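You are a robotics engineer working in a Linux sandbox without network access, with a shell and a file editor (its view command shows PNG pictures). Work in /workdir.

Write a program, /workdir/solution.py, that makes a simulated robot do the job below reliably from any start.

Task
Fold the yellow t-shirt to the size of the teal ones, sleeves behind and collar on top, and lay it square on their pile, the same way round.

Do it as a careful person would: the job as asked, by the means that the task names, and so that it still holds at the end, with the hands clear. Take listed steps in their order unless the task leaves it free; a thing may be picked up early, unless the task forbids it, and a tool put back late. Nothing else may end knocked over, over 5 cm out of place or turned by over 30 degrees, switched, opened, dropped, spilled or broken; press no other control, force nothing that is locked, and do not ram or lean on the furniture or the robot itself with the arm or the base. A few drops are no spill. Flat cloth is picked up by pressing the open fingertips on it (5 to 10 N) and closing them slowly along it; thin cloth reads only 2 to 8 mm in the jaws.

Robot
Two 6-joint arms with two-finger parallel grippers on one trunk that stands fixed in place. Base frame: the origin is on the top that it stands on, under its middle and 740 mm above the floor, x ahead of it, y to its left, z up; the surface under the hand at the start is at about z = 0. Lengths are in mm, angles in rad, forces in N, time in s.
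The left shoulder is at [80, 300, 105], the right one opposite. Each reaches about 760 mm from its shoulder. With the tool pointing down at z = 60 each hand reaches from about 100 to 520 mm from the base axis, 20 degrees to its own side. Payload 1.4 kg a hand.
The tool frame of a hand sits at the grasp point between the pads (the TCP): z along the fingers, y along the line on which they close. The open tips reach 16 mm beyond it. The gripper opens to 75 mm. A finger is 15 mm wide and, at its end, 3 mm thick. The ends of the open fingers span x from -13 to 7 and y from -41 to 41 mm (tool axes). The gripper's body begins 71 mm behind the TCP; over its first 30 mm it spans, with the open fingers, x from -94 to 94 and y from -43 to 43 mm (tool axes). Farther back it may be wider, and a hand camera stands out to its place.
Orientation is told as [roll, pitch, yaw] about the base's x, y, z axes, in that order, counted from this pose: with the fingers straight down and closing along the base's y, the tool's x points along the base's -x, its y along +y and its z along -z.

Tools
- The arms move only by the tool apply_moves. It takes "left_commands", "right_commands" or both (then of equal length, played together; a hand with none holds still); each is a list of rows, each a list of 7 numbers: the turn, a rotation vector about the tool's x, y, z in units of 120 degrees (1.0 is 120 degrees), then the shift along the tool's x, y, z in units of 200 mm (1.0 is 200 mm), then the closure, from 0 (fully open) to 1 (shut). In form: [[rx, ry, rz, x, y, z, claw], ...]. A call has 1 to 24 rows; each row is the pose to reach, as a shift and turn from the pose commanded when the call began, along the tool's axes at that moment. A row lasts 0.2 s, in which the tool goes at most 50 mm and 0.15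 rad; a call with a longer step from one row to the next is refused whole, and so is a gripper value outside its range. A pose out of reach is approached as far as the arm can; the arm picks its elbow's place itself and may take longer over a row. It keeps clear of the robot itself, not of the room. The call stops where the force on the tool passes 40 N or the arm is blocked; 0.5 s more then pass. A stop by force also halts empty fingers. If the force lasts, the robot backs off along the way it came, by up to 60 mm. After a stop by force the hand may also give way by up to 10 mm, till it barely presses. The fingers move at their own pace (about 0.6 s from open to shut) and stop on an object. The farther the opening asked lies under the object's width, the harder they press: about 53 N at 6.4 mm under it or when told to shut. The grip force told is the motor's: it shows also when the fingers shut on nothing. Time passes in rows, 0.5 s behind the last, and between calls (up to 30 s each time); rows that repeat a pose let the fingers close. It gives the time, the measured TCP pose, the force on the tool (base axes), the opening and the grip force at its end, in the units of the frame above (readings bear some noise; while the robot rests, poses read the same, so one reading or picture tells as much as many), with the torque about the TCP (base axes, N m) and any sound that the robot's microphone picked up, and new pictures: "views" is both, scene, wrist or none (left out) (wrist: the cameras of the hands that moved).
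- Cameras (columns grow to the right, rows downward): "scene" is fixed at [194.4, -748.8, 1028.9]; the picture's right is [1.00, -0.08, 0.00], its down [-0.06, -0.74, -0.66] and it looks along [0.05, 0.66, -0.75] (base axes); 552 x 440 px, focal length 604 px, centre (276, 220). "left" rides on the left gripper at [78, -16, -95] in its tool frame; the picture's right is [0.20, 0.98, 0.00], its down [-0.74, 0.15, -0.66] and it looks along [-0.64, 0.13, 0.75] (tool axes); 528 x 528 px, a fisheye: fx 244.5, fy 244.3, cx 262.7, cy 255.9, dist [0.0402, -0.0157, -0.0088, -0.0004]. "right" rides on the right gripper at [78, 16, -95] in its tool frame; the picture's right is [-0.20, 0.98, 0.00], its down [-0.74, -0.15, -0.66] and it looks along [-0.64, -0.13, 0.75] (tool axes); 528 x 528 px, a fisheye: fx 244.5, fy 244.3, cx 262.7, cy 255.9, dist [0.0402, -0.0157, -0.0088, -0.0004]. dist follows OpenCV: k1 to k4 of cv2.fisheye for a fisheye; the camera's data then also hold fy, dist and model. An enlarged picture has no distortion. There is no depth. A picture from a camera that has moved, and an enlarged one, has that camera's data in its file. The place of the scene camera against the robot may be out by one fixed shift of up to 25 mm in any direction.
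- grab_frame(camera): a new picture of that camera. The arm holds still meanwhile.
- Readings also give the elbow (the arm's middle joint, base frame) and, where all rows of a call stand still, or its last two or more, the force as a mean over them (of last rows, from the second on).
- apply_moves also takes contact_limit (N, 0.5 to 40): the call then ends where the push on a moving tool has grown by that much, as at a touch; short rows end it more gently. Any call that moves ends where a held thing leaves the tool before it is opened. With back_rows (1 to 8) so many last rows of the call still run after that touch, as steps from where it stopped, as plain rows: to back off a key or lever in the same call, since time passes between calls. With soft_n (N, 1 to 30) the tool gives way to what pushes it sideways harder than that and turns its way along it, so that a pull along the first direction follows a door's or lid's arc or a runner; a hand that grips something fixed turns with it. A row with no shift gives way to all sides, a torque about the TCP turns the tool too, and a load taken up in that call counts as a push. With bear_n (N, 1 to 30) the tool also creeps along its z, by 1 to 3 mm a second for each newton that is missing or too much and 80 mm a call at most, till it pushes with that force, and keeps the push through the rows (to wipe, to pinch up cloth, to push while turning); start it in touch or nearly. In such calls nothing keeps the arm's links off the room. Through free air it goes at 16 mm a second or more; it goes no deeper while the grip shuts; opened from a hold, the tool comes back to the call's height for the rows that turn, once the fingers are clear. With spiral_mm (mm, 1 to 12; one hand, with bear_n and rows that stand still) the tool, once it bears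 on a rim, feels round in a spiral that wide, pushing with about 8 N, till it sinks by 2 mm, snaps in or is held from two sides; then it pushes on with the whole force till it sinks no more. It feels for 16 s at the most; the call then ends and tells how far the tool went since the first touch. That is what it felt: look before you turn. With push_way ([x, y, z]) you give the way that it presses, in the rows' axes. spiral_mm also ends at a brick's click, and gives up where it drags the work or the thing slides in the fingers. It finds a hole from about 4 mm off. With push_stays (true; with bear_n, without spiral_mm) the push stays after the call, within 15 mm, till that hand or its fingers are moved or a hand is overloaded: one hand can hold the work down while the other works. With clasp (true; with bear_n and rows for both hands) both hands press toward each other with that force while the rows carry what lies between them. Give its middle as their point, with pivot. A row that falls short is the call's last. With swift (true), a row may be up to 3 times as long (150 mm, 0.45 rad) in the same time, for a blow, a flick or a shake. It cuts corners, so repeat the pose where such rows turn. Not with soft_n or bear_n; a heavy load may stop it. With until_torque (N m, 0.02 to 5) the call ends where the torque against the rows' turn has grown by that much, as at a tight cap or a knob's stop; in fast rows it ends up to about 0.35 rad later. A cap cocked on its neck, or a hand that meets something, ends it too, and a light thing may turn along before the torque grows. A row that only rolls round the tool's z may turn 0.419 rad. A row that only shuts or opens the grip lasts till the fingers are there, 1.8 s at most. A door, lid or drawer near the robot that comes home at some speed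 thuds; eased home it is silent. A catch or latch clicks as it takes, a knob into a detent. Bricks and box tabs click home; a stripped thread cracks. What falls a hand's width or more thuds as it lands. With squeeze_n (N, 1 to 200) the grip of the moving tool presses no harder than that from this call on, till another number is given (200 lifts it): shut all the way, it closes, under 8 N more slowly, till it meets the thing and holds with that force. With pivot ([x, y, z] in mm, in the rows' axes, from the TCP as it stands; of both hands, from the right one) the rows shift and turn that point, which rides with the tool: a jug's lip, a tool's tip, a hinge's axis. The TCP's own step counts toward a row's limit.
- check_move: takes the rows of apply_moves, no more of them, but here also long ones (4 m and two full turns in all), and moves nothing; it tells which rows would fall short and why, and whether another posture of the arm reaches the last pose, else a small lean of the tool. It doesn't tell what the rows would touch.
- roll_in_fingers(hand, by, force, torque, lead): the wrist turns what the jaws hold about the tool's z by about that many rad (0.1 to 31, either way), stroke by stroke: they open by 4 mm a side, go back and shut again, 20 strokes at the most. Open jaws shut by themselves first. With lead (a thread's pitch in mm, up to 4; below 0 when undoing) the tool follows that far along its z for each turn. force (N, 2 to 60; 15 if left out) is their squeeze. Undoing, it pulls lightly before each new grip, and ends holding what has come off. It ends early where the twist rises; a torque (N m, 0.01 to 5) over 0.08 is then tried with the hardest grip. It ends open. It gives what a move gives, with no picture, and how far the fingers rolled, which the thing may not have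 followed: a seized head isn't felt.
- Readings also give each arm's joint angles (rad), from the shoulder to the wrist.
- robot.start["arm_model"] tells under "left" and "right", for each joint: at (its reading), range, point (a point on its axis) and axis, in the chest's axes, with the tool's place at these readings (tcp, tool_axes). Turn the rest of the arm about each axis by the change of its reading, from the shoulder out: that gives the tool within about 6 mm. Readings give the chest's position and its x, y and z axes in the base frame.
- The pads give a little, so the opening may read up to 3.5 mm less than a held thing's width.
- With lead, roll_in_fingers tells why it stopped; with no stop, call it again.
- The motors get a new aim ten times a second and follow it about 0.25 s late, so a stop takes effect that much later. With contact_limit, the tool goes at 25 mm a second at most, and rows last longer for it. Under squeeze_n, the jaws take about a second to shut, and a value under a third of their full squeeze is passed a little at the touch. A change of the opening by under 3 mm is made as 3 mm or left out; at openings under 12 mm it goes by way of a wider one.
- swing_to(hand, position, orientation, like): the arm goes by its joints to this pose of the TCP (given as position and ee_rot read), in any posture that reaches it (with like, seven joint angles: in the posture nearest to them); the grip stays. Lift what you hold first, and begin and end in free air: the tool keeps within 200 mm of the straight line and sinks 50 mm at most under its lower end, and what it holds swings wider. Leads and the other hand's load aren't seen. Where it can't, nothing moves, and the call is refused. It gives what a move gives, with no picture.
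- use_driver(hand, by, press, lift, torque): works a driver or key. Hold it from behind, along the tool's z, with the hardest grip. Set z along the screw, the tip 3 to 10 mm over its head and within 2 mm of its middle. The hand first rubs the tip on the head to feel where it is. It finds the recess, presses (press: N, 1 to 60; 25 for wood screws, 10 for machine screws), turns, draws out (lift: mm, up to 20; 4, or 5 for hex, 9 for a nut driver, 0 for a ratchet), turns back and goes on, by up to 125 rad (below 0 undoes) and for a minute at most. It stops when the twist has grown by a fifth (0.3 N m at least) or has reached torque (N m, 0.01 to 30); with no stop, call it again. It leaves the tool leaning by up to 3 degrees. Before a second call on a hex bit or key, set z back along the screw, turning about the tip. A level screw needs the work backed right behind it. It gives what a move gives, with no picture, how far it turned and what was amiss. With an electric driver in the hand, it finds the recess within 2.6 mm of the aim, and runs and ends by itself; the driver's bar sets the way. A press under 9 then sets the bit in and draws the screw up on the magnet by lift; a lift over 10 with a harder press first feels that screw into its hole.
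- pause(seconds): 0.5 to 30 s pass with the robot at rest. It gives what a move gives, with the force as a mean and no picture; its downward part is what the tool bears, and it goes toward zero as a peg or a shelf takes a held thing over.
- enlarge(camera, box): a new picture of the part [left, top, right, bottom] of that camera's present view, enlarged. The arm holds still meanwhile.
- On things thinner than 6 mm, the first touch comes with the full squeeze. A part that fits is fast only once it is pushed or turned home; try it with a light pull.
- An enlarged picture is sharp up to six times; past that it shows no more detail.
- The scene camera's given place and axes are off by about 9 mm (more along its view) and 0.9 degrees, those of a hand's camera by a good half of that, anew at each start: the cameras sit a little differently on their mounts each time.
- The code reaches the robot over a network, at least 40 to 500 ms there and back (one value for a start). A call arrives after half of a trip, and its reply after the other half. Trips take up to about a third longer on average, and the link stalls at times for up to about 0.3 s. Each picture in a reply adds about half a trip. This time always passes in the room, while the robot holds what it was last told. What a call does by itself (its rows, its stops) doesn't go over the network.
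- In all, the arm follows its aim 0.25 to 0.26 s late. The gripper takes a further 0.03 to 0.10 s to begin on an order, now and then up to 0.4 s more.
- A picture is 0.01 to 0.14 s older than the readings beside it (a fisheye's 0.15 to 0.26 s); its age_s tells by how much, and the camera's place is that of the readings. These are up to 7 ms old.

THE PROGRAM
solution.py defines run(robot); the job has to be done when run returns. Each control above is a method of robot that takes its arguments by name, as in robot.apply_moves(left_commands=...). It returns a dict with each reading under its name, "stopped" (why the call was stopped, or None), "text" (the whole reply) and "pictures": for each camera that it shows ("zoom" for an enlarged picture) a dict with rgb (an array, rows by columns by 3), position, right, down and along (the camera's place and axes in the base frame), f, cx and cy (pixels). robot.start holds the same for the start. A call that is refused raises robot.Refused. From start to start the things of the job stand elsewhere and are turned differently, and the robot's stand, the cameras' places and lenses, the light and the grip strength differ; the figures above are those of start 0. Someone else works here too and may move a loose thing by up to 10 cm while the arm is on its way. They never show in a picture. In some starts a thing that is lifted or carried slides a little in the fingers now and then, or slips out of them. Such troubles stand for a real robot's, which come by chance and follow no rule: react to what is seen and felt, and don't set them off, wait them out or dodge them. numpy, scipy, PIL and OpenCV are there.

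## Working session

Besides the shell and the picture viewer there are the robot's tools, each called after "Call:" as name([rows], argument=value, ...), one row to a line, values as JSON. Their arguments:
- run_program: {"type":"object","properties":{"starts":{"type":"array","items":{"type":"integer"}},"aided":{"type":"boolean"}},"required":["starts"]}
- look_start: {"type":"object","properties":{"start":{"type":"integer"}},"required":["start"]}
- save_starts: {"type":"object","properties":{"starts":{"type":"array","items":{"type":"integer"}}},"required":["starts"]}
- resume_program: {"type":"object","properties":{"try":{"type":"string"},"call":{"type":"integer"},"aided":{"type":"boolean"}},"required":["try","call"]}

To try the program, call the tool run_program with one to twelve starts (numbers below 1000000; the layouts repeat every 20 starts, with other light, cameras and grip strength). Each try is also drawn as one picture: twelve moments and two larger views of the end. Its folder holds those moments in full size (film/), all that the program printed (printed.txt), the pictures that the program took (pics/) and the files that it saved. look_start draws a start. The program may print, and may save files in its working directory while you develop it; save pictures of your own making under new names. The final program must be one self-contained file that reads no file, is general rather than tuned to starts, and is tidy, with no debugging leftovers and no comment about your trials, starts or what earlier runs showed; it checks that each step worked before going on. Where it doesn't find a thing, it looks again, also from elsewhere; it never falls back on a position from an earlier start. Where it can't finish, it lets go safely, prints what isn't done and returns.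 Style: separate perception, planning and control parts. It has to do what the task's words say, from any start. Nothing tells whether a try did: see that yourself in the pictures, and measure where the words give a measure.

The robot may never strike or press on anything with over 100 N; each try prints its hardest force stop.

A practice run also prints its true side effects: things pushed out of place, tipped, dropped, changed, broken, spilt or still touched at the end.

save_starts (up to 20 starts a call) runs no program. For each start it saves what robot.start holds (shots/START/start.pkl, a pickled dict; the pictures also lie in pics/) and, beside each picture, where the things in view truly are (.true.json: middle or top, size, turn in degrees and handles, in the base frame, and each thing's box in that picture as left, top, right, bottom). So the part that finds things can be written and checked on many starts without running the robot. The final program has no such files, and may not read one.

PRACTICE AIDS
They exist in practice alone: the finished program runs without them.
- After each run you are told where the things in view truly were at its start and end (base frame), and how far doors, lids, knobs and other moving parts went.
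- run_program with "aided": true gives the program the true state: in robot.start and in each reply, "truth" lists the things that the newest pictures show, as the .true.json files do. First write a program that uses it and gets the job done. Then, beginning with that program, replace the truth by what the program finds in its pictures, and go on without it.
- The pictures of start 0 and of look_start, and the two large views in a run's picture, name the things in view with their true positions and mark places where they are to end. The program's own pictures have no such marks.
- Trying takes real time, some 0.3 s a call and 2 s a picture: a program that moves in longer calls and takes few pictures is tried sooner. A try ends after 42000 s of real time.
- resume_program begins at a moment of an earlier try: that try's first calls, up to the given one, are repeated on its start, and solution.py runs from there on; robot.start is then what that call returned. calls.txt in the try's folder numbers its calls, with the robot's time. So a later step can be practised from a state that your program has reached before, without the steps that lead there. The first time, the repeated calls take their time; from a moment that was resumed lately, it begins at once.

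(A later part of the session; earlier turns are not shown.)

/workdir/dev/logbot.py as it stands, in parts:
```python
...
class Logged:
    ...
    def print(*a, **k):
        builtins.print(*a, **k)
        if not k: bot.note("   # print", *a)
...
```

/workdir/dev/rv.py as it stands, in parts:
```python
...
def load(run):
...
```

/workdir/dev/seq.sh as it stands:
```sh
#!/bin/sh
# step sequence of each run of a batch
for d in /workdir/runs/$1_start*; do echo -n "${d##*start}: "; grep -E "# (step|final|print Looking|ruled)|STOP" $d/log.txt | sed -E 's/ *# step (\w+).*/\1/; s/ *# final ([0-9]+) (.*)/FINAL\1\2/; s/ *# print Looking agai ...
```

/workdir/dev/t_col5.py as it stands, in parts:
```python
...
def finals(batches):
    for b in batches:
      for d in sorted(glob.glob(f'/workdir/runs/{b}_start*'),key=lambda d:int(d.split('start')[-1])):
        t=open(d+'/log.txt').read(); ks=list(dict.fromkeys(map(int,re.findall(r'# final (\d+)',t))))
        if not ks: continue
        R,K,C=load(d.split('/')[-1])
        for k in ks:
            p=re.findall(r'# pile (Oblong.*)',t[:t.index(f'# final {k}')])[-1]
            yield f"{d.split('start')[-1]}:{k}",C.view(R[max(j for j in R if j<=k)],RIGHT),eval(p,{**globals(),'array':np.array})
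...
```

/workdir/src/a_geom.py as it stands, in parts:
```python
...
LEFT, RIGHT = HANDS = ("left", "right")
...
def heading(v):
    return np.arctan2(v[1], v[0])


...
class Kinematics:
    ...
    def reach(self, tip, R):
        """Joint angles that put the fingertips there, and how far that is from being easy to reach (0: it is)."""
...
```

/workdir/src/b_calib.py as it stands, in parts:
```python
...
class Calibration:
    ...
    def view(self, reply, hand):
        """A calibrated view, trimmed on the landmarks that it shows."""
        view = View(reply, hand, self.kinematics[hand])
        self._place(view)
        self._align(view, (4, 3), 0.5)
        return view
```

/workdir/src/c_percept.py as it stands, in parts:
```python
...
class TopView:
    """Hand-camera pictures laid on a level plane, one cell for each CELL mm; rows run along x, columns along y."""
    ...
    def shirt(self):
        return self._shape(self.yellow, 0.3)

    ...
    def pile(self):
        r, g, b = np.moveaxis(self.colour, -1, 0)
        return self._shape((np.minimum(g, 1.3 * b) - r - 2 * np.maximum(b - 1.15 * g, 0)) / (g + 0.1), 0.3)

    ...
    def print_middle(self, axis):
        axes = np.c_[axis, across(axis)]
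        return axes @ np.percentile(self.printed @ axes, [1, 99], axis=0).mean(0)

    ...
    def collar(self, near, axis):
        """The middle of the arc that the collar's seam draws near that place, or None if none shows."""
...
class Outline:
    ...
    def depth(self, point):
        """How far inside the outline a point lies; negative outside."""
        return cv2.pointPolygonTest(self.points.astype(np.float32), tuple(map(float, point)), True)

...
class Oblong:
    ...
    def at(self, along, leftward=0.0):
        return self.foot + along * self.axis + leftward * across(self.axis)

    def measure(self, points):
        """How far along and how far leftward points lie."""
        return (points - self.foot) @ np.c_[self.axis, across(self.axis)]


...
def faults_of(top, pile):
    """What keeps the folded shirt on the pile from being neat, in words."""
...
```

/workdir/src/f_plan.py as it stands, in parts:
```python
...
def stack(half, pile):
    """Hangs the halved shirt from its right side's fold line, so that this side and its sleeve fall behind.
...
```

```bash
cd /workdir/dev; ./seq.sh 018; python3 t_fin.py 018 104 105 106 107 108 109 110 111 115:-1 130 131 150:-1 | cut -c1-200
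```

```text
104: sp tu fl ha XX ST FINAL63[] 

105: sp fl ha X ST FINAL52[] 

106: sp fl ha ST FINAL50[] 

107: sp fl ha XX ST FINAL54[] 

108: sp fl ha XX ST FINAL54[] 

109: sp fl ha ST FINAL50[] 

110: sp fl ha ST FINAL50[] 

111: sp fl ha ST FINAL50[] 

115: sp tu fl ha ST FINAL60["its edges are off the pile's", "its size is not the pile's", 'it is not square'] unfold !(the left hand caught no clot) FINAL66["its edges are off the pile's", "its size is not the pile's", 'it is not square'] unfold !(the left hand caught no clot) FINAL72["its edges are off the pile's", "its size is not 

130: sp fl ha ST FINAL50[] 

131: sp fl ha ST FINAL50[] 

150: sp fl ha ST FINAL50["its size is not the pile's"] unfold sp tu fl ha ST FINAL105[] 

104 pile 214x172 edges(collar,fold,far,near) [-0. -6. 10.  7.] out [10.  5.  3. 10.] size 208x189 box 223x202 collar [9. 0.] 0
105 pile 210x168 edges(collar,fold,far,near) [ 2.  1. -3.  4.] out [1. 1. 1. 5.] size 213x169 box 216x175 collar [7. 0.] 0
106 pile 213x171 edges(collar,fold,far,near) [ 1.  2. 10.  5.] out [2. 5. 1. 5.] size 216x185 box 223x192 collar [-0.  0.] 0
107 pile 210x168 edges(collar,fold,far,near) [ 8. -5. -1.  3.] out [2. 1. 2. 8.] size 213x169 box 217x179 collar [7. 1.] 0
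108 pile 213x171 edges(collar,fold,far,near) [ 3. -3. 11.  1.] out [6. 5. 1. 4.] size 213x183 box 224x188 collar [7. 6.] 0
109 pile 212x170 edges(collar,fold,far,near) [4. 2. 2. 4.] out [4. 4. 2. 9.] size 218x176 box 226x187 collar [-2. -3.] 0
110 pile 211x170 edges(collar,fold,far,near) [-6. 16. -9. -0.] out [3. 8. 2. 3.] size 221x161 box 233x166 collar [-12.  -0.] 0
111 pile 209x169 edges(collar,fold,far,near) [ 4.  4. -5. -3.] out [4. 8. 2. 1.] size 217x161 box 229x165 collar [4. 3.] 0
115:-1 pile 214x172 edges(collar,fold,far,near) [-1. -1. 10.  3.] out [5. 6. 1. 6.] size 212x184 box 223x192 collar [-3.  1.] 0
130 pile 211x170 edges(collar,fold,far,near) [-4. 14. -2.  1.] out [2. 9. 2. 4.] size 220x169 box 230x175 collar [-9. -0.] 0
131 pile 212x172 edges(collar,fold,far,near) [ 6. -2.  1. -2.] out [3. 9. 2. 8.] size 217x171 box 228x181 collar [ 3. 11.] 0
150:-1 pile 214x173 edges(collar,fold,far,near) [-7. 10. -9.  8.] out [5. 7. 3. 9.] size 217x172 box 229x183 collar [-13.  -7.] 0
```

View /tmp/v.png

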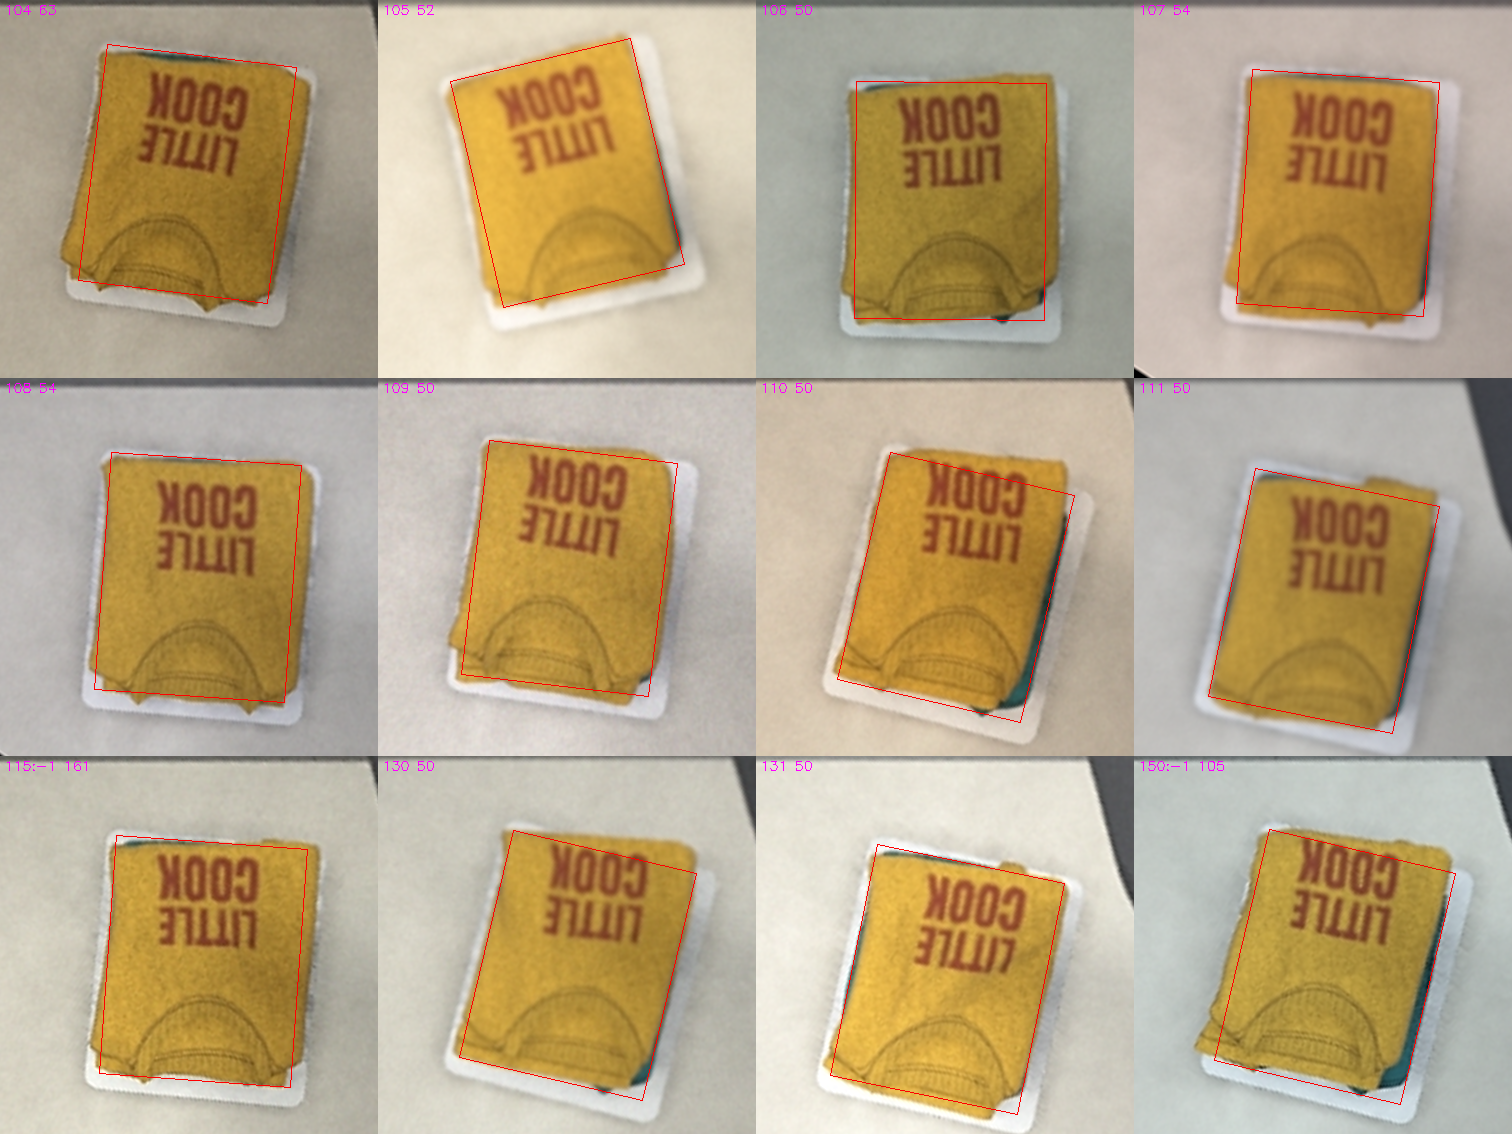

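```bash
cd /workdir/dev; cat t_stk2.py; python3 t_stk2.py 018:110 018:130 018:109 018:107 018:111 | cut -c1-220; grep -E "# step stack" ../runs/018_*/log.txt | cut -c9-150
```

```text
# re-plans the last stack of a run: python3 t_stk2.py 017:86 ...
from rv import *
import re
def case(a):
    b,n=a.split(':'); r=f'{b}_start{n}'; d='/workdir/runs/'+r; t=open(d+'/log.txt').read()
    st=pickle.load(open(d+'/r000.pkl','rb')); K={h:Kinematics(st['arm_model'][h],np.array(st['chest position'])) for h in HANDS}
    C=Calibration(K); e,edge=pickle.load(open(d+'/calibration.pkl','rb')); C._adopt(e)
    t=t[:t.rindex('# step stack')]; ev=lambda s:eval(s,{**globals(),'array':np.array})
    return K,e,ev(re.findall(r'(Half\(.*\))',t)[-1]),ev(re.findall(r'# pile (Oblong\(.*\))',t)[-1])
if __name__=='__main__':
  for a in sys.argv[1:]:
    K,e,half,pile=case(a); mv=stack(half,pile); c=Course(K,mv.stations,pile,mv.swerves)
    print(a,'cost',round(c.cost,1),'offsets deg',np.degrees(e[LEFT][:6]).round(1),np.degrees(e[RIGHT][:6]).round(1))
    for k in (5,6,8):
        print('  ',k,*[f'{K[h].aim_for(c.paths[h][c.marks[k]]).round(2)} {K[h].nominal.forward(K[h].aim_for(c.paths[h][c.marks[k]]))[0].round()} lean {yaw_and_lean(K[h].forward(c.paths[h][c.marks[k]])[1])[1].round(2)}' for h in HANDS])
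  print(K[LEFT].limits.T)
018:110 cost 7.3 offsets deg [-0.1  2.4 -1.4  2.8  0.6  0.5] [-0.7  1.9 -0.9  3.6 -1.3 -0.5]
   5 [ 0.85  0.45  0.65  0.97  1.2  -1.53] [ 401. -117.  392.] lean [ 0.31 -0.99] [ 0.96 -0.3   1.2   1.41  1.86  1.59] [223. -75. 392.] lean [0.65 0.41]
   6 [ 1.05  0.85  0.62  0.52  1.11 -1.25] [ 360. -301.  254.] lean [ 0.03 -1.12] [ 0.17 -0.79  1.86  1.44  1.67  0.87] [ 194. -260.  248.] lean [0.54 0.01]
   8 [ 0.76  0.89  0.79  1.13  0.89 -1.66] [ 411. -135.   86.] lean [-0.3  -0.64] [ 0.99 -0.05  2.02  1.1   1.93  1.65] [228. -78.  84.] lean [ 0.27 -0.2 ]
018:130 cost 7.3 offsets deg [-0.1  2.3 -1.3  2.8  0.6  0.3] [-0.7  1.8 -1.1  3.8 -1.2 -0.2]
   5 [ 0.85  0.45  0.65  0.97  1.2  -1.53] [ 401. -118.  392.] lean [ 0.31 -0.99] [ 0.98 -0.31  1.2   1.41  1.86  1.6 ] [220. -74. 392.] lean [0.65 0.42]
   6 [ 1.06  0.85  0.62  0.52  1.11 -1.25] [ 360. -301.  253.] lean [ 0.03 -1.12] [ 0.17 -0.8   1.87  1.44  1.67  0.87] [ 192. -260.  247.] lean [0.54 0.01]
   8 [ 0.76  0.9   0.78  1.13  0.89 -1.65] [ 412. -135.   86.] lean [-0.3  -0.64] [ 1.   -0.05  2.02  1.1   1.93  1.65] [225. -78.  84.] lean [ 0.27 -0.2 ]
018:109 cost 1.7 offsets deg [ 0.5  2.  -1.2  0.9  1.6 -1. ] [-0.   2.6 -0.8 -0.2 -0.4  1.4]
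   5 [ 0.78  0.47  0.6   1.09  1.14 -1.73] [418. -94. 383.] lean [ 0.3  -0.95] [ 1.11 -0.19  1.1   1.47  2.18  0.99] [236. -88. 379.] lean [0.87 0.27]
   6 [ 0.98  0.9   0.53  0.67  1.07 -1.68] [ 399. -280.  244.] lean [ 0.04 -1.06] [ 0.4  -0.64  1.83  1.39  1.85  0.42] [ 219. -265.  240.] lean [ 0.6  -0.07]
   8 [ 0.7   0.92  0.75  1.26  0.86 -1.92] [ 426. -108.   83.] lean [-0.31 -0.62] [ 1.1  -0.07  2.08  0.97  2.16  1.09] [235. -90.  83.] lean [ 0.59 -0.18]
018:107 cost 1.6 offsets deg [-0.4  3.  -1.4 -1.9 -1.7  1.6] [ 0.4  2.4 -1.  -2.9  1.  -0.7]
   5 [ 0.78  0.43  0.7   1.04  1.15 -1.75] [419. -94. 373.] lean [ 0.29 -0.99] [ 1.08 -0.27  1.2   1.46  2.14  0.94] [ 231. -107.  367.] lean [0.89 0.29]
   6 [ 0.98  0.89  0.62  0.56  1.11 -1.68] [ 408. -286.  235.] lean [ 0.06 -1.12] [ 0.18 -0.65  1.87  1.37  1.69  0.23] [ 219. -282.  230.] lean [ 0.6  -0.04]
   8 [ 0.72  0.95  0.7   1.3   0.89 -1.96] [ 421. -113.   76.] lean [-0.32 -0.64] [ 1.05 -0.15  2.18  0.95  2.13  1.02] [ 230. -117.   78.] lean [ 0.6  -0.15]
018:111 cost 7.2 offsets deg [ 0.1  2.8 -1.7  0.1  0.  -2.6] [-0.6  2.5 -0.9  0.2 -2.6  3.7]
   5 [ 0.82  0.46  0.58  1.13  1.17 -1.46] [393. -95. 377.] lean [ 0.28 -0.96] [ 0.98 -0.33  1.23  1.43  1.83  1.52] [211. -79. 381.] lean [0.63 0.46]
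   6 [ 1.04  0.83  0.61  0.65  1.09 -1.18] [ 357. -281.  240.] lean [ 0.   -1.08] [ 0.16 -0.85  1.91  1.46  1.63  0.79] [ 176. -259.  237.] lean [0.59 0.07]
   8 [ 0.75  0.88  0.81  1.23  0.89 -1.6 ] [ 396. -110.   80.] lean [-0.33 -0.61] [ 1.04 -0.04  2.    1.17  1.93  1.59] [210. -83.  87.] lean [ 0.28 -0.19]
[[-2.58 -1.54  0.03 -1.54  0.03 -2.06]
 [ 3.02  2.06  3.05  1.54  3.11  2.06]]
018_start104/log.txt:   # step stack cost 3.2 gap 24/26 l [210. 136.] swerve 0.30 r [377.  71.] swerve 0.00
018_start105/log.txt:   # step stack cost 1.1 gap 43/48 l [201. 144.] swerve 0.30 r [364.  68.] swerve -0.00
018_start106/log.txt:   # step stack cost 1.7 gap 31/27 l [210. 137.] swerve 0.30 r [375.  69.] swerve 0.00
018_start107/log.txt:   # step stack cost 6.0 gap 16/21 l [218. 136.] swerve 0.30 r [385.  75.] swerve 0.00
018_start108/log.txt:   # step stack cost 7.2 gap 13/23 l [207. 138.] swerve 0.30 r [372.  68.] swerve 0.00
018_start109/log.txt:   # step stack cost 1.7 gap 38/35 l [220. 136.] swerve 0.00 r [386.  78.] swerve -0.00
018_start110/log.txt:   # step stack cost 7.0 gap 17/8 l [201. 141.] swerve 0.30 r [362.  73.] swerve 0.00
018_start111/log.txt:   # step stack cost 7.1 gap 16/11 l [210. 138.] swerve 0.30 r [377.  71.] swerve 0.00
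018_start115/log.txt:   # step stack cost 1.9 gap 47/47 l [204. 140.] swerve 0.30 r [368.  67.] swerve 0.00
018_start115/log.txt:   # step stack cost 1.3 gap 36/40 l [213. 135.] swerve 0.30 r [378.  72.] swerve 0.00
018_start130/log.txt:   # step stack cost 7.0 gap 17/8 l [209. 139.] swerve 0.30 r [372.  70.] swerve 0.00
018_start131/log.txt:   # step stack cost 8.7 gap 12/7 l [207. 138.] swerve 0.30 r [370.  72.] swerve -0.00
018_start150/log.txt:   # step stack cost 6.0 gap 18/14 l [202. 136.] swerve 0.30 r [364.  71.] swerve 0.00
018_start150/log.txt:   # step stack cost 6.1 gap 18/13 l [207. 145.] swerve 0.30 r [367.  76.] swerve -0.00
```

```bash
cd /workdir/dev; cat > t_stk3.py <<'E'
# table over all stacks: pile pose, hands' yaw against the bar at the end, packet's offsets
from rv import *
import re
ev=lambda s:eval(s,{**globals(),'array':np.array})
rows=[]
for d in sorted(glob.glob('/workdir/runs/01[6-9]_start*'))+sorted(glob.glob('/workdir/runs/02*_start*')):
    r=os.path.basename(d)
    if not os.path.exists(d+'/log.txt'): continue
    t=open(d+'/log.txt').read(); R=None
    for m in re.finditer(r'# step stack.*?\n(.*?)# final (\d+)',t,re.S):
        body=m.group(1)
        if '# step' in body or 'Looking' in body: continue
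        if R is None: R,K,C=load(r)
        k=int(m.group(2)); pile=ev(re.findall(r'# pile (Oblong\(.*\))',t[:m.start()])[-1]); half=ev(re.findall(r'(Half\(.*\))',t[:m.start()])[-1])
        top=TopView([C.view(R[max(j for j in R if j<=k)],RIGHT)],65)
        if top.shirt is None: continue
        P=pile.measure(top.shirt.points); N=pile.measure(pile.foot+top.shirt.normals)
        fold=[np.percentile(P[(N[:,0]<-.6)&(P[:,1]*s>35),0],30) if ((N[:,0]<-.6)&(P[:,1]*s>35)).any() else np.nan for s in (1,-1)]
        sides=[[np.median(P[(N[:,1]*s>.7)&(abs(P[:,0]-a)<30),1])*s-pile.width/2 for a in (45,160)] for s in (1,-1)]
        pr=pile.measure(top.print_middle(pile.axis))
        ats=re.findall(r'# at l tip \[(.*?)\] err \[(.*?)\] w \S+ r tip \[(.*?)\] err \[(.*?)\]',body); ats=np.array([[np.array(x.split(),float) for x in a] for a in ats])
        n=int(r.split('start')[1]); sw=re.search(r'cost (\S+).*swerve (\S+).*swerve (\S+)',m.group(0)).groups()
        rel=ats[-2]; 
        rows.append((math.degrees(heading(-pile.axis)),f'{r[:3]}:{n:<3} L{n%20:<2} h{math.degrees(heading(-pile.axis)):4.0f} c{pile.at(pile.length/2).round()} {sw[0]} {sw[1]:>5} hem {half.hem-half.length:3.0f} | fold far/near {fold[0]:4.0f} {fold[1]:4.0f} far {np.round(sides[0])} near {np.round(sides[1])} print {pr[0]+160-pile.length:3.0f} {pr[1]:3.0f} | err L {np.round(pile.measure(pile.foot+rel[1][:2]))} {rel[1][2]:.0f} R {np.round(pile.measure(pile.foot+rel[3][:2]))} {rel[3][2]:.0f}'))
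for _,s in sorted(rows): print(s)
E
python3 t_stk3.py 2>/dev/null
```

```text
017:90  L10 h -13 c[ 302. -189.] 6.5  0.30 hem  -6 | fold far/near   -9    1 far [ -6. -10.] near [-2.  7.] print   2  10 | err L [2. 6.] 6 R [-2.  1.] 1
017:90  L10 h -13 c[ 302. -190.] 7.3  0.30 hem   3 | fold far/near  -16   -3 far [-13. -16.] near [-1. -1.] print  -3  -2 | err L [3. 6.] 6 R [-3.  2.] 1
018:110 L10 h -13 c[ 302. -189.] 7.0  0.30 hem  11 | fold far/near  -24   -8 far [ -7. -11.] near [ 0. -2.] print -12  -0 | err L [2. 7.] 9 R [-2.  1.] 2
018:130 L10 h -13 c[ 302. -190.] 7.0  0.30 hem  10 | fold far/near  -21   -3 far [-0. -4.] near [-1.  2.] print  -9  -0 | err L [3. 6.] 4 R [-4.  1.] 2
018:150 L10 h -13 c[ 301. -190.] 6.0  0.30 hem  10 | fold far/near  -10   -2 far [-12. -15.] near [0. 2.] print  -6   4 | err L [5. 9.] 6 R [-2.  1.] 2
018:150 L10 h -13 c[ 301. -190.] 6.1  0.30 hem  12 | fold far/near  -17   -4 far [ -7. -12.] near [ 4. 10.] print -13  -7 | err L [2. 6.] 6 R [-3.  0.] 1
017:91  L11 h -12 c[ 289. -181.] 7.3  0.30 hem   7 | fold far/near   -6    3 far [-0. -6.] near [-4.  0.] print  -1  11 | err L [3. 3.] 2 R [-3.  3.] 3
018:111 L11 h -12 c[ 289. -181.] 7.1  0.30 hem  -0 | fold far/near  -12    3 far [-3. -6.] near [-3. -3.] print   4   3 | err L [4. 6.] 2 R [-4.  2.] -1
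018:131 L11 h -12 c[ 289. -182.] 8.7  0.30 hem   1 | fold far/near   -3    5 far [ 3. -2.] near [-4. -2.] print   3  11 | err L [5. 8.] 3 R [-5.  2.] 2
016:72  L12 h  -8 c[ 324. -184.] 7.2 -0.00 hem   5 | fold far/near   -4    5 far [5. 3.] near [ 5. 13.] print  -2  -3 | err L [9. 6.] 4 R [-4.  2.] 1
017:92  L12 h  -8 c[ 324. -184.] 3.6  0.00 hem  10 | fold far/near    2    0 far [-1. -7.] near [ 2. 10.] print  -4  -3 | err L [5. 7.] 7 R [-3.  1.] 1
017:84  L4  h  -7 c[ 334. -179.] 1.9 -0.00 hem   4 | fold far/near   -5   -1 far [-0.  3.] near [ 7. 10.] print  -2 -12 | err L [5. 7.] 4 R [-3.  1.] 2
017:89  L9  h  -7 c[ 319. -182.] 1.3  0.30 hem  -0 | fold far/near   -7    1 far [1. 1.] near [-5.  5.] print   2   2 | err L [3. 6.] 6 R [-2.  3.] 2
017:89  L9  h  -7 c[ 319. -182.] 1.7 -0.00 hem   5 | fold far/near   -8   -3 far [ 7. -7.] near [ 8. 10.] print  -1 -11 | err L [4. 5.] 6 R [-2.  3.] 1
018:104 L4  h  -7 c[ 334. -178.] 3.2  0.30 hem   1 | fold far/near    2    7 far [13.  5.] near [ 1. 11.] print   9   0 | err L [4. 7.] 8 R [-3.  1.] 2
018:109 L9  h  -7 c[ 319. -182.] 1.7  0.00 hem  12 | fold far/near   -6   -1 far [-1.  2.] near [0. 7.] print  -2  -3 | err L [2. 6.] 2 R [-2.  2.] 1
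016:73  L13 h  -5 c[ 289. -184.] 1.6  0.30 hem   0 | fold far/near   -1    3 far [5. 2.] near [-4.  9.] print   7   3 | err L [4. 6.] 1 R [-1.  1.] 1
016:75  L15 h  -4 c[ 306. -191.] 1.9  0.30 hem   1 | fold far/near    3    4 far [10.  3.] near [-3.  6.] print   6   5 | err L [7. 5.] 3 R [-2.  3.] 2
017:87  L7  h  -4 c[ 317. -194.] 1.6  0.30 hem  -2 | fold far/near   -2    4 far [-0. 11.] near [-0. 14.] print   8  -1 | err L [7. 5.] 7 R [-3.  1.] 2
017:88  L8  h  -4 c[ 310. -188.] 10.6  0.30 hem   7 | fold far/near    5    5 far [-1.  0.] near [-2.  6.] print   1   0 | err L [3. 7.] 7 R [-2. -0.] -0
017:95  L15 h  -4 c[ 336. -142.] 1.9  0.30 hem  -2 | fold far/near   -3   11 far [-11. -15.] near [-18. -10.] print   3 -10 | err L [6. 1.] 1 R [-3. -1.] 2
018:107 L7  h  -4 c[ 317. -193.] 6.0  0.30 hem   7 | fold far/near    5    5 far [-2. -3.] near [1. 5.] print   7   1 | err L [2. 4.] 7 R [-1.  1.] 1
018:108 L8  h  -4 c[ 311. -188.] 7.2  0.30 hem  -4 | fold far/near   -0    5 far [11.  9.] near [0. 2.] print   7   6 | err L [4. 7.] 7 R [-1.  1.] 1
018:115 L15 h  -4 c[ 305. -193.] 1.3  0.30 hem  -1 | fold far/near   -5    6 far [10.  7.] near [-1.  6.] print  -3   1 | err L [5. 5.] 5 R [-0.  2.] 1
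018:115 L15 h  -4 c[ 335. -143.] 1.9  0.30 hem  -6 | fold far/near   -4    8 far [ -9. -12.] near [-10. -15.] print   3  -7 | err L [4. 4.] 4 R [-3. -0.] 1
016:82  L2  h  -2 c[ 333. -185.] 9.0  0.30 hem   7 | fold far/near    2    6 far [7. 9.] near [-3. 10.] print   3  12 | err L [6. 5.] 2 R [-2.  2.] 2
016:76  L16 h  -1 c[ 322. -176.] 2.2  0.30 hem  11 | fold far/near    0    2 far [-1.  3.] near [ 2. 10.] print   1  -0 | err L [5. 5.] 2 R [-3.  1.] 1
017:86  L6  h  -1 c[ 309. -185.] 1.4  0.30 hem  14 | fold far/near  -23   -6 far [5. 6.] near [-0.  6.] print -21  -2 | err L [-2.  5.] 5 R [-0.  2.] -0
018:106 L6  h  -1 c[ 309. -185.] 1.7  0.30 hem   4 | fold far/near   -7    6 far [ 8. 11.] near [4. 7.] print  -0   0 | err L [3. 6.] 6 R [-1.  1.] 1
016:77  L17 h   1 c[ 332. -177.] 1.2  0.30 hem  -4 | fold far/near   -6    1 far [6. 2.] near [-0.  6.] print   4   1 | err L [2. 8.] 6 R [-1.  3.] 1
016:80  L0  h   1 c[ 308. -191.] 1.4  0.00 hem  13 | fold far/near   -4   -2 far [-19.  -4.] near [ 1. 11.] print  -6  -8 | err L [3. 8.] 4 R [-2. -1.] 0
016:78  L18 h   2 c[ 317. -175.] 1.4  0.30 hem   6 | fold far/near  -13   -3 far [-2. -6.] near [-2.  6.] print  -9   4 | err L [3. 8.] 5 R [-2.  2.] 2
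016:83  L3  h   2 c[ 307. -178.] 3.3  0.30 hem  -1 | fold far/near   -6    4 far [4. 1.] near [4. 3.] print  -1   1 | err L [4. 6.] 5 R [-1.  2.] 1
016:81  L1  h   5 c[ 344. -174.] 7.3  0.30 hem  -2 | fold far/near    2    8 far [ 0. -1.] near [ 2. 11.] print  -2  -2 | err L [3. 4.] 2 R [-1. -2.] 4
016:74  L14 h  10 c[ 315. -175.] 1.6  0.30 hem   5 | fold far/near   -8   -1 far [ 1. -4.] near [-4.  1.] print  -0   3 | err L [3. 9.] 5 R [-4. -1.] 3
017:85  L5  h  13 c[ 335. -180.] 5.2  0.30 hem  -5 | fold far/near    3    5 far [-1.  4.] near [ 3. 10.] print   9  -5 | err L [1. 6.] 4 R [-0. -2.] 3
018:105 L5  h  13 c[ 334. -180.] 1.1  0.30 hem  -7 | fold far/near   -2    3 far [-2. -4.] near [0. 7.] print   7   0 | err L [3. 7.] 5 R [-3. -1.] 4
016:79  L19 h  18 c[ 331. -182.] 2.0  0.30 hem  -2 | fold far/near   -3    2 far [5. 2.] near [-2.  5.] print   2  14 | err L [1. 7.] 4 R [-3. -1.] 2
```

```bash
cd /workdir; ls shots | head -30 | tr '\n' ' '; for s in 0 10 19; do python3 - <<E
import json,glob
for f in glob.glob('shots/$s/pics/*scene.true.json'):
    t=json.load(open(f)); t=t['things'] if isinstance(t,dict) else t
    for x in t: print($s,{k:v for k,v in x.items() if k not in('box','corners')})
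E
done; cat dev/t_tru.py | head -30
```

```text
0 1 10 11 12 13 14 15 16 17 18 19 2 3 4 5 6 7 8 9 0 {'name': 'yellow t-shirt', 'centre': [279.0, 207.0, 32.0], 'top_z': 111.0, 'own_corners': [[275.0, 286.0, 1.0], [283.0, 214.0, 1.0], [181.0, 158.0, 1.0], [356.0, 262.0, 1.0]], 'lies_open': 0.2, 'neck': [257.0, 123.0, 5.0]}
0 {'name': 'folded teal t-shirt', 'centre': [308.0, -191.0, 40.0], 'size': [189.0, 229.0, 21.0], 'yaw': 91.0, 'tilt': 0, 'foot_top_z': [30.0, 51.0]}
0 {'name': 'folded teal t-shirt', 'centre': [298.0, -195.0, 19.0], 'size': [189.0, 229.0, 21.0], 'yaw': 89.0, 'tilt': 0, 'foot_top_z': [7.0, 31.0]}
0 {'name': 'white board', 'centre': [303.0, -195.0, 5.0], 'size': [220.0, 260.0, 9.0], 'yaw': 90.0, 'tilt': 0, 'foot_top_z': [0.0, 9.0]}
10 {'name': 'yellow t-shirt', 'centre': [279.0, 207.0, 32.0], 'top_z': 111.0, 'own_corners': [[275.0, 286.0, 1.0], [283.0, 214.0, 1.0], [181.0, 158.0, 1.0], [356.0, 262.0, 1.0]], 'lies_open': 0.2, 'neck': [257.0, 123.0, 5.0]}
10 {'name': 'folded teal t-shirt', 'centre': [301.0, -189.0, 40.0], 'size': [189.0, 229.0, 21.0], 'yaw': 77.0, 'tilt': 0, 'foot_top_z': [30.0, 51.0]}
10 {'name': 'folded teal t-shirt', 'centre': [291.0, -188.0, 19.0], 'size': [189.0, 229.0, 21.0], 'yaw': 74.0, 'tilt': 0, 'foot_top_z': [7.0, 31.0]}
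10 {'name': 'white board', 'centre': [295.0, -192.0, 5.0], 'size': [220.0, 260.0, 9.0], 'yaw': 75.0, 'tilt': 0, 'foot_top_z': [0.0, 9.0]}
19 {'name': 'yellow t-shirt', 'centre': [261.0, 213.0, 32.0], 'top_z': 111.0, 'own_corners': [[265.0, 134.0, 1.0], [257.0, 206.0, 1.0], [359.0, 262.0, 1.0], [184.0, 158.0, 1.0]], 'lies_open': 0.2, 'neck': [283.0, 297.0, 5.0]}
19 {'name': 'folded teal t-shirt', 'centre': [332.0, -181.0, 40.0], 'size': [189.0, 229.0, 21.0], 'yaw': 108.0, 'tilt': 0, 'foot_top_z': [30.0, 51.0]}
19 {'name': 'folded teal t-shirt', 'centre': [323.0, -192.0, 19.0], 'size': [189.0, 229.0, 21.0], 'yaw': 105.0, 'tilt': 0, 'foot_top_z': [7.0, 31.0]}
19 {'name': 'white board', 'centre': [328.0, -187.0, 5.0], 'size': [220.0, 260.0, 9.0], 'yaw': 107.0, 'tilt': 0, 'foot_top_z': [0.0, 9.0]}
from rv import *
import re
rows=[]
for l in open('truth.txt'):
    b,n,*v=l.split(); v=list(map(float,v))
    if sys.argv[1:] and b not in sys.argv[1:]: continue
    t=open(f'/workdir/runs/{b}_start{n}/log.txt').read()
    p=re.findall(r'# pile Oblong\(foot=array\(\[(.*?)\]\), axis=array\(\[(.*?)\]\), length=np.float64\((.*?)\), width=np.float64\((.*?)\)',t)[-1]
    o=Oblong(np.array(eval(p[0])),np.array(eval(p[1])),float(p[2]),float(p[3]))
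    ax=direction(math.radians(v[2]+90)); M=np.c_[ax,across(ax)]; c=np.array(v[:2])
    rows.append([*((o.at(o.length/2)-c)@M),math.degrees(wrap(heading(o.axis)-heading(ax))),*((v[3:5]-c)@M),v[5],*((np.array(v[6:8])-v[3:5])@M),*((np.array(v[6:8])-c)@M)])
    print(n,np.round(rows[-1]))
print('my pile (along,far,deg) | packet (along,far,z) | neck-packet | neck-pile'); print(np.mean(rows,0).round(1)); print(np.std(rows,0).round(1))
```

```bash
cd /workdir/dev; python3 - <<'E'
t=open('t_stk3.py').read()
i=t.index("        rel=ats[-2]")
t=t[:i]+'''        E=lambda a:np.r_[pile.measure(pile.foot+a[1][:2]),a[1][2],pile.measure(pile.foot+a[3][:2]),a[3][2]]
        rows.append(dict(name=f'{r[:3]}:{n}',L=n%20,h=math.degrees(heading(-pile.axis)),c=pile.at(pile.length/2),hem=half.hem-half.length,w=half.width,fold=fold,sides=sides,pr=pr-(pile.length-160,0),errs=np.array([E(a) for a in ats]),pw=pile.width,off=C.errors,half=half,pile=pile.__dict__,tips=ats[:,[0,2]]))
        rows[-1]['half']=half.__dict__
pickle.dump(rows,open('/tmp/stk.pkl','wb'))
'''
open('t_stk4.py','w').write(t)
E
python3 t_stk4.py 2>/dev/null; python3 - <<'E'
import pickle,numpy as np
np.set_printoptions(precision=0,suppress=True,linewidth=220)
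rows=pickle.load(open('/tmp/stk.pkl','rb'))
print(rows[0]['errs'].shape,[len(r['errs']) for r in rows])
for r in sorted(rows,key=lambda r:r['h']):
    print(f"{r['name']:8} L{r['L']:<2} h{r['h']:4.0f} far {np.mean(r['sides'][0]):4.0f} near {np.mean(r['sides'][1]):3.0f} fold {r['fold'][0]:4.0f} {r['fold'][1]:3.0f} pr {r['pr'][1]:3.0f} hang",r['errs'][-4],'far',r['errs'][-3], 'Loff',np.degrees(r['off']['left'][3:6]))
E
```

```text
(7, 6) [7, 7, 7, 7, 7, 7, 7, 7, 7, 7, 7, 7, 7, 7, 7, 7, 7, 7, 7, 7, 7, 7, 7, 7, 7, 7, 7, 7, 7, 7, 7, 7, 7, 7, 7, 7, 7, 7]
017:90   L10 h -13 far  -15 near  -1 fold  -16  -3 pr  -2 hang [ 6.  0. -3. -5. -1. -1.] far [ 4.  2. -3. -5. -2.  2.] Loff [3. 1. 0.]
017:90   L10 h -13 far   -8 near   2 fold   -9   1 pr  10 hang [ 6.  0. -5. -2. -3. -4.] far [ 2. -1. -6. -3. -3.  2.] Loff [3. 1. 0.]
018:110  L10 h -13 far   -9 near  -1 fold  -24  -8 pr  -0 hang [ 6.  0. -2. -3. -1. -1.] far [ 1. -2. -2. -6. -0.  2.] Loff [3. 1. 0.]
018:130  L10 h -13 far   -2 near   0 fold  -21  -3 pr  -0 hang [ 7.  1. -4. -4. -1. -2.] far [ 3. -0. -3. -6. -2.  2.] Loff [3. 1. 0.]
018:150  L10 h -13 far  -13 near   1 fold  -10  -2 pr   4 hang [10.  4. -3. -5. -2. -3.] far [ 8.  3. -6. -7. -3.  4.] Loff [3. 1. 0.]
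018:150  L10 h -13 far  -10 near   7 fold  -17  -4 pr  -7 hang [ 5.  1. -4. -2. -0. -2.] far [ 3.  1.  2. -2. -3.  4.] Loff [3. 1. 0.]
017:91   L11 h -12 far   -3 near  -2 fold   -6   3 pr  11 hang [ 4. -1. -1. -4. -2. -2.] far [ 4. -1.  1. -4. -1.  4.] Loff [ 0.  0. -3.]
018:111  L11 h -12 far   -4 near  -3 fold  -12   3 pr   3 hang [ 6. -1. -3. -5. -0. -0.] far [ 2. -1.  2. -8. -1.  4.] Loff [ 0.  0. -3.]
018:131  L11 h -12 far    0 near  -3 fold   -3   5 pr  11 hang [ 9.  2. -5. -6.  1.  0.] far [ 7.  2. -1. -9. -3.  5.] Loff [ 0.  0. -2.]
016:72   L12 h  -8 far    4 near   9 fold   -4   5 pr  -3 hang [13.  5.  2. -5.  3. -2.] far [10.  1.  3. -5. -2.  2.] Loff [ 2. -2. -1.]
017:92   L12 h  -8 far   -4 near   6 fold    2   0 pr  -3 hang [11.  3. -1. -4.  2. -2.] far [ 8.  2.  2. -4. -2.  3.] Loff [ 2. -2. -1.]
017:84   L4  h  -7 far    1 near   8 fold   -5  -1 pr -12 hang [10.  3. -2. -4.  2. -1.] far [ 9.  3. -0. -5. -4.  0.] Loff [ 0. -1. -1.]
017:89   L9  h  -7 far    1 near   0 fold   -7   1 pr   2 hang [10.  0. -4. -3.  2. -2.] far [ 5. -0. -2. -4. -0.  2.] Loff [ 1.  2. -1.]
017:89   L9  h  -7 far    0 near   9 fold   -8  -3 pr -11 hang [10.  3. -1. -3.  3. -1.] far [ 5.  1.  2. -4. -0.  2.] Loff [ 1.  2. -1.]
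018:104  L4  h  -7 far    9 near   6 fold    2   7 pr   0 hang [11.  4.  0. -5.  1. -1.] far [ 9.  1.  1. -5. -3.  1.] Loff [ 0. -1. -1.]
018:109  L9  h  -7 far    1 near   4 fold   -6  -1 pr  -3 hang [ 8.  2. -1. -2.  3. -3.] far [ 5.  1. -4. -2. -0. -0.] Loff [ 1.  2. -1.]
016:73   L13 h  -5 far    3 near   2 fold   -1   3 pr   3 hang [ 8. -1. -3. -2. -0. -1.] far [ 7.  1. -0. -1. -2.  1.] Loff [-0. -1.  2.]
016:75   L15 h  -4 far    6 near   2 fold    3   4 pr   5 hang [13.  4. -0. -4.  1. -1.] far [ 9.  3.  0. -4. -0.  1.] Loff [-2.  2.  0.]
017:87   L7  h  -4 far    6 near   7 fold   -2   4 pr  -1 hang [13.  2.  0. -4.  3. -2.] far [ 9.  2. -1. -5. -1.  2.] Loff [-2. -2.  2.]
017:88   L8  h  -4 far   -0 near   2 fold    5   5 pr   0 hang [ 9.  2.  0. -4. -1. -1.] far [ 6.  0.  3. -5.  2.  1.] Loff [-1.  0. -1.]
017:95   L15 h  -4 far  -13 near -14 fold   -3  11 pr -10 hang [11.  3. -4. -4. -0. -1.] far [ 8.  3.  1. -5. -1.  3.] Loff [-2.  2.  1.]
018:107  L7  h  -4 far   -3 near   3 fold    5   5 pr   1 hang [ 9.  1. -2. -3. -0. -3.] far [ 6.  0.  1. -5. -0.  1.] Loff [-2. -2.  2.]
018:108  L8  h  -4 far   10 near   1 fold   -0   5 pr   6 hang [10.  3. -3. -3. -0. -3.] far [ 8.  3. -0. -4. -0.  3.] Loff [-1.  0. -1.]
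018:115  L15 h  -4 far  -11 near -13 fold   -4   8 pr  -7 hang [ 7.  1. -2. -2. -0. -2.] far [ 6. -1. -1. -4. -1.  1.] Loff [-2.  2.  0.]
018:115  L15 h  -4 far    9 near   3 fold   -5   6 pr   1 hang [ 8.  2. -6. -2. -0. -3.] far [ 5. -1. -2. -2. -1.  2.] Loff [-2.  2.  0.]
016:82   L2  h  -2 far    8 near   3 fold    2   6 pr  12 hang [12.  3. -2. -3. -0. -2.] far [ 8.  3.  2. -4. -1.  1.] Loff [ 0.  1. -1.]
016:76   L16 h  -1 far    1 near   6 fold    0   2 pr  -0 hang [12.  2. -3. -3.  1. -2.] far [ 7.  0.  2. -4. -2.  2.] Loff [-1.  0. -2.]
017:86   L6  h  -1 far    6 near   3 fold  -23  -6 pr  -2 hang [ 6. -1. -7. -2. -0. -1.] far [  3.  -1. -22.  -1.  -0.   1.] Loff [-10.  -0.   4.]
018:106  L6  h  -1 far    9 near   5 fold   -7   6 pr   0 hang [12.  3.  3. -3.  1. -1.] far [  6.   2. -24.  -4.  -1.   3.] Loff [-10.  -0.   4.]
016:77   L17 h   1 far    4 near   3 fold   -6   1 pr   1 hang [ 7. -0. -5. -3.  1. -1.] far [ 5. -0.  1. -2.  0.  0.] Loff [ 0.  1. -1.]
016:80   L0  h   1 far  -11 near   6 fold   -4  -2 pr  -8 hang [ 9. -0. -2. -2.  1. -1.] far [ 3. -1. -2. -4. -1. -1.] Loff [ 2. -1. -3.]
016:78   L18 h   2 far   -4 near   2 fold  -13  -3 pr   4 hang [10. -0. -1. -3. -2. -1.] far [ 5. -1. -1. -4. -3.  1.] Loff [1. 1. 3.]
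016:83   L3  h   2 far    2 near   3 fold   -6   4 pr   1 hang [ 8. -1. -4. -4. -1. -1.] far [ 6. -1. -5. -6. -1.  4.] Loff [-3. -2.  2.]
016:81   L1  h   5 far   -1 near   6 fold    2   8 pr  -2 hang [ 8.  2. -4. -3. -2. -3.] far [ 6. -1. -1. -4. -1.  1.] Loff [-3.  2. -0.]
016:74   L14 h  10 far   -1 near  -1 fold   -8  -1 pr   3 hang [ 8. -0. -2. -3. -1. -2.] far [ 5. -1.  0. -5. -1.  3.] Loff [-0. -1. -2.]
017:85   L5  h  13 far    1 near   7 fold    3   5 pr  -5 hang [ 6. -2. -3. -3. -2. -1.] far [ 3. -2.  0. -2. -1.  2.] Loff [-1.  0.  2.]
018:105  L5  h  13 far   -3 near   4 fold   -2   3 pr   0 hang [11. -3. -2. -4. -3. -2.] far [ 7. -2.  1. -4. -2.  2.] Loff [-1.  0.  2.]
016:79   L19 h  18 far    3 near   1 fold   -3   2 pr  14 hang [ 9. -1.  3. -5. -3. -2.] far [ 4. -2. -1. -5. -2. -0.] Loff [-2.  3. -1.]
```

```bash
cd /workdir/dev; cat > t_all.py <<'E'
# all finals: the measures behind the checks
from rv import *
import re
ev=lambda s:eval(s,{**globals(),'array':np.array})
rows=[]
for d in sorted(sum((glob.glob(f'/workdir/runs/{b}_start*') for b in sys.argv[1:]),[])):
    r=os.path.basename(d); t=open(d+'/log.txt').read(); R=None
    for m in re.finditer(r'# step stack.*?\n(.*?)# final (\d+)',t,re.S):
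        body=m.group(1)
        if '# step' in body or 'Looking' in body: continue
        if R is None: R,K,C=load(r)
        k=int(m.group(2)); pile=ev(re.findall(r'# pile (Oblong\(.*\))',t[:m.start()])[-1]); half=ev(re.findall(r'(Half\(.*\))',t[:m.start()])[-1])
        top=TopView([C.view(R[max(j for j in R if j<=k)],RIGHT)],65)
        if top.shirt is None or pile.at(pile.length/2)[1]>-160: continue
        middle = np.array([pile.length / 2, 0.0]); outward = np.array([[1, 0], [-1, 0], [0, 1], [0, -1]])
        reaches = (pile.measure(top.shirt.points) - middle) @ outward.T
        facing = pile.measure(pile.foot + top.shirt.normals) @ outward.T
        edges = np.array([np.percentile(reach[way >= min(way.max(), 0.7)], 60) for reach, way in zip(reaches.T, facing.T)])
        hs=np.repeat([pile.length,pile.width],2)/2; e=edges-hs; b=reaches.max(0)-hs
        col=top.collar(pile.at(pile.length - 8), pile.axis); co=pile.measure(col)-middle-(edges[0]-5,edges[2:]@(.5,-.5)) if col is not None else np.full(2,np.nan)
        gap=[-top.shirt.depth(pile.at(0.0, side * pile.width / 2)) for side in (1, -1)]
        rect=cv2.minAreaRect(top.shirt.points.astype(np.float32)); ang=(rect[2]-math.degrees(heading(pile.axis))+45)%90-45
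        row=np.r_[e,b,e[::2]+e[1::2],b[::2]+b[1::2],co,max(gap),ang,100*top.shirt.area/edges[:2].sum()/edges[2:].sum(),half.hem-half.length]; rows.append(row)
        n=int(r.split('start')[1]); f=lambda v:' '.join(f'{x:3.0f}' for x in v)
        print(f'{r[1:3]}:{n:<3} L{n%20:<2}|',f(row[:4]),'|',f(row[4:8]),'|',f(row[8:10]),'|',f(row[10:12]),'|',f(row[12:14]),'|',f(row[14:]),len(faults_of(top,pile)) or '')
print('edges(collar,fold,far,near) | max | size l,w | box l,w | collar | gap angle fill hem'); print(np.nanmean(rows,0).round(1)); print(np.nanstd(rows,0).round(1))
E
python3 t_all.py 016 017 018 2>/dev/null
```

```text
16:72  L12|  -3   1   6  10 |   2   4   9  15 |  -2  16 |   6  23 |  -1  -4 |  10  -2  96   5 
16:73  L13|  -0  -1   4   3 |  11   2   6  15 |  -1   7 |  13  21 |   7 -10 |   9  -3  98   0 
16:74  L14|  -3   4   1  -1 |  -1   8   2   7 |   1  -1 |   7   9 |  -3  -1 |   4  -2  98   5 
16:75  L15|   4  -4   8   2 |   6  -3  11  10 |  -0  10 |   4  21 |   1 -13 |   9  -5  97   1 
16:76  L16|   3  -2   3   6 |   6  -0   7  15 |   1   9 |   6  22 |  -5 -15 |  14  -3  98  11 
16:77  L17|  -1   3   6   2 |   5   7   7  10 |   3   8 |  12  16 |   1  -8 |   4  -1  97  -4 
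16:78  L18|  -4  10  -2   2 |  -2  15  -1   9 |   6  -0 |  12   8 |  -9  11 |   5  -2  97   6 
16:79  L19|  -2  -1   4   1 |   4   4   7   9 |  -3   6 |   8  15 |   0   4 |   5  -1  99  -2 
16:80  L0 |  -6   5  -5   6 |  -3   6  -2  11 |  -1   1 |   3   9 |  -4 -21 |  30  -1  93  13 1
16:81  L1 |   1  -4  -0   6 |   5  -1   1  13 |  -4   6 |   3  15 |   1  -7 |   9  -1  97  -2 
16:82  L2 |  -5  -3   9   5 |   2  -2  11  11 |  -9  14 |   1  22 |   5   0 |  13  -1  97   7 
16:83  L3 |  -4   1   4   3 |   3   8   5   5 |  -3   7 |  10  10 |   1  -0 |   5  -0  98  -1 
17:84  L4 |  -1   2   2   8 |   1   6   4  12 |   1  10 |   7  17 |  -7 -14 |  10   2  98   4 
17:85  L5 |   6  -3   3   6 |   9  -3   5  13 |   3   9 |   7  18 |  -5 -10 |  10  -2  98  -5 
17:86  L6 |  -5  13   6   3 |  -3  25   7   7 |   8   9 |  22  14 | -20   4 |   1   1  97  14 
17:87  L7 |  -3  -2  10   8 |   4   2  13  17 |  -5  17 |   7  29 |   8 -19 |  13   2  96  -2 
17:88  L8 |   2  -5   1   3 |   5  -3   8  10 |  -3   4 |   2  18 |  -3 -13 |  12  -1  97   7 
17:89  L9 |  -4   5   1  -0 |   1   8   2   7 |   1   1 |   8   9 |  -1   5 |   9  -1  98  -0 
17:89  L9 |  -3   5   6   9 |  -2   9  10  12 |   1  15 |   7  22 |  -5 -17 |  10  -0  95   5 
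17:90  L10|  -7  14 -14  -1 |  -5  16 -12   4 |   6 -15 |  12  -8 |  -6  17 |  15   0  98   3 1
17:90  L10|  -4   8  -9   4 |   0  12  -6   9 |   4  -5 |  13   3 |  -2  22 |   7  -2  97  -6 1
17:91  L11|  -2   3  -1  -3 |  -0  10   0   7 |   1  -4 |   9   7 |  -3   7 |   9  -4  98   7 
17:92  L12|  -7   4  -1   5 |   0   9  -0  11 |  -3   4 |   9  11 |   0 -11 |  21  -4  95  10 
18:104 L4 |  -0  -6  10   7 |  10  -1  13  17 |  -6  17 |   9  30 |   2 -17 |   8  -5  99   1 
18:105 L5 |   2   1  -3   4 |   3   3  -2   9 |   3   1 |   6   8 |  -1   8 |   7  -0  98  -7 
18:106 L6 |   1   2  10   5 |   3   7  11  10 |   3  14 |  11  21 |  -6   3 |  11   1  96   4 
18:107 L7 |   8  -5  -1   3 |  10  -4   0  11 |   3   1 |   7  11 |  -1 -11 |  12  -2  98   7 
18:108 L8 |   3  -3  11   1 |   9   1  12   5 |  -0  12 |  11  17 |   2  -0 |   7  -0  98  -4 
18:109 L9 |   4   2   2   4 |   8   6   4  13 |   6   6 |  14  17 | -12 -12 |  11  -2  98  12 
18:110 L10|  -6  16  -9  -0 |  -3  25  -7   3 |  10  -9 |  22  -4 | -14  19 |  10  -1  98  11 
18:111 L11|   4   4  -5  -3 |   8  12  -3  -2 |   8  -8 |  20  -4 |  -4  18 |  14   0  98  -0 
18:115 L15|  -1  -1  10   3 |   3   5  11   9 |  -2  13 |   9  20 |  -3   3 |  11  -2  97  -1 
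18:130 L10|  -4  14  -2   1 |  -2  22   0   5 |   9  -1 |  20   5 | -14  18 |   4   0  98  10 
18:131 L11|   6  -2   1  -2 |   9   7   3   6 |   5  -2 |  16   9 | -10  11 |  11  -1  98   1 
18:150 L10|  -3   8 -13   1 |  -2  11 -11   6 |   5 -12 |   9  -5 | -11  15 |  15  -1  97  10 1
18:150 L10|  -7  10  -9   8 |  -2  17  -6  17 |   3  -1 |  15  11 | -13   7 |   7  -2  98  12 
edges(collar,fold,far,near) | max | size l,w | box l,w | collar | gap angle fill hem
[-1.2  2.6  1.2  3.2  2.9  7.   3.3  9.7  1.4  4.5  9.8 13.  -3.7 -0.9 10.  -1.3 97.3  3.7]
[ 4.   5.8  6.4  3.3  4.5  7.5  6.5  4.2  4.3  8.1  5.2  9.1  6.1 12.1  5.1  1.5  1.2  5.8]
```

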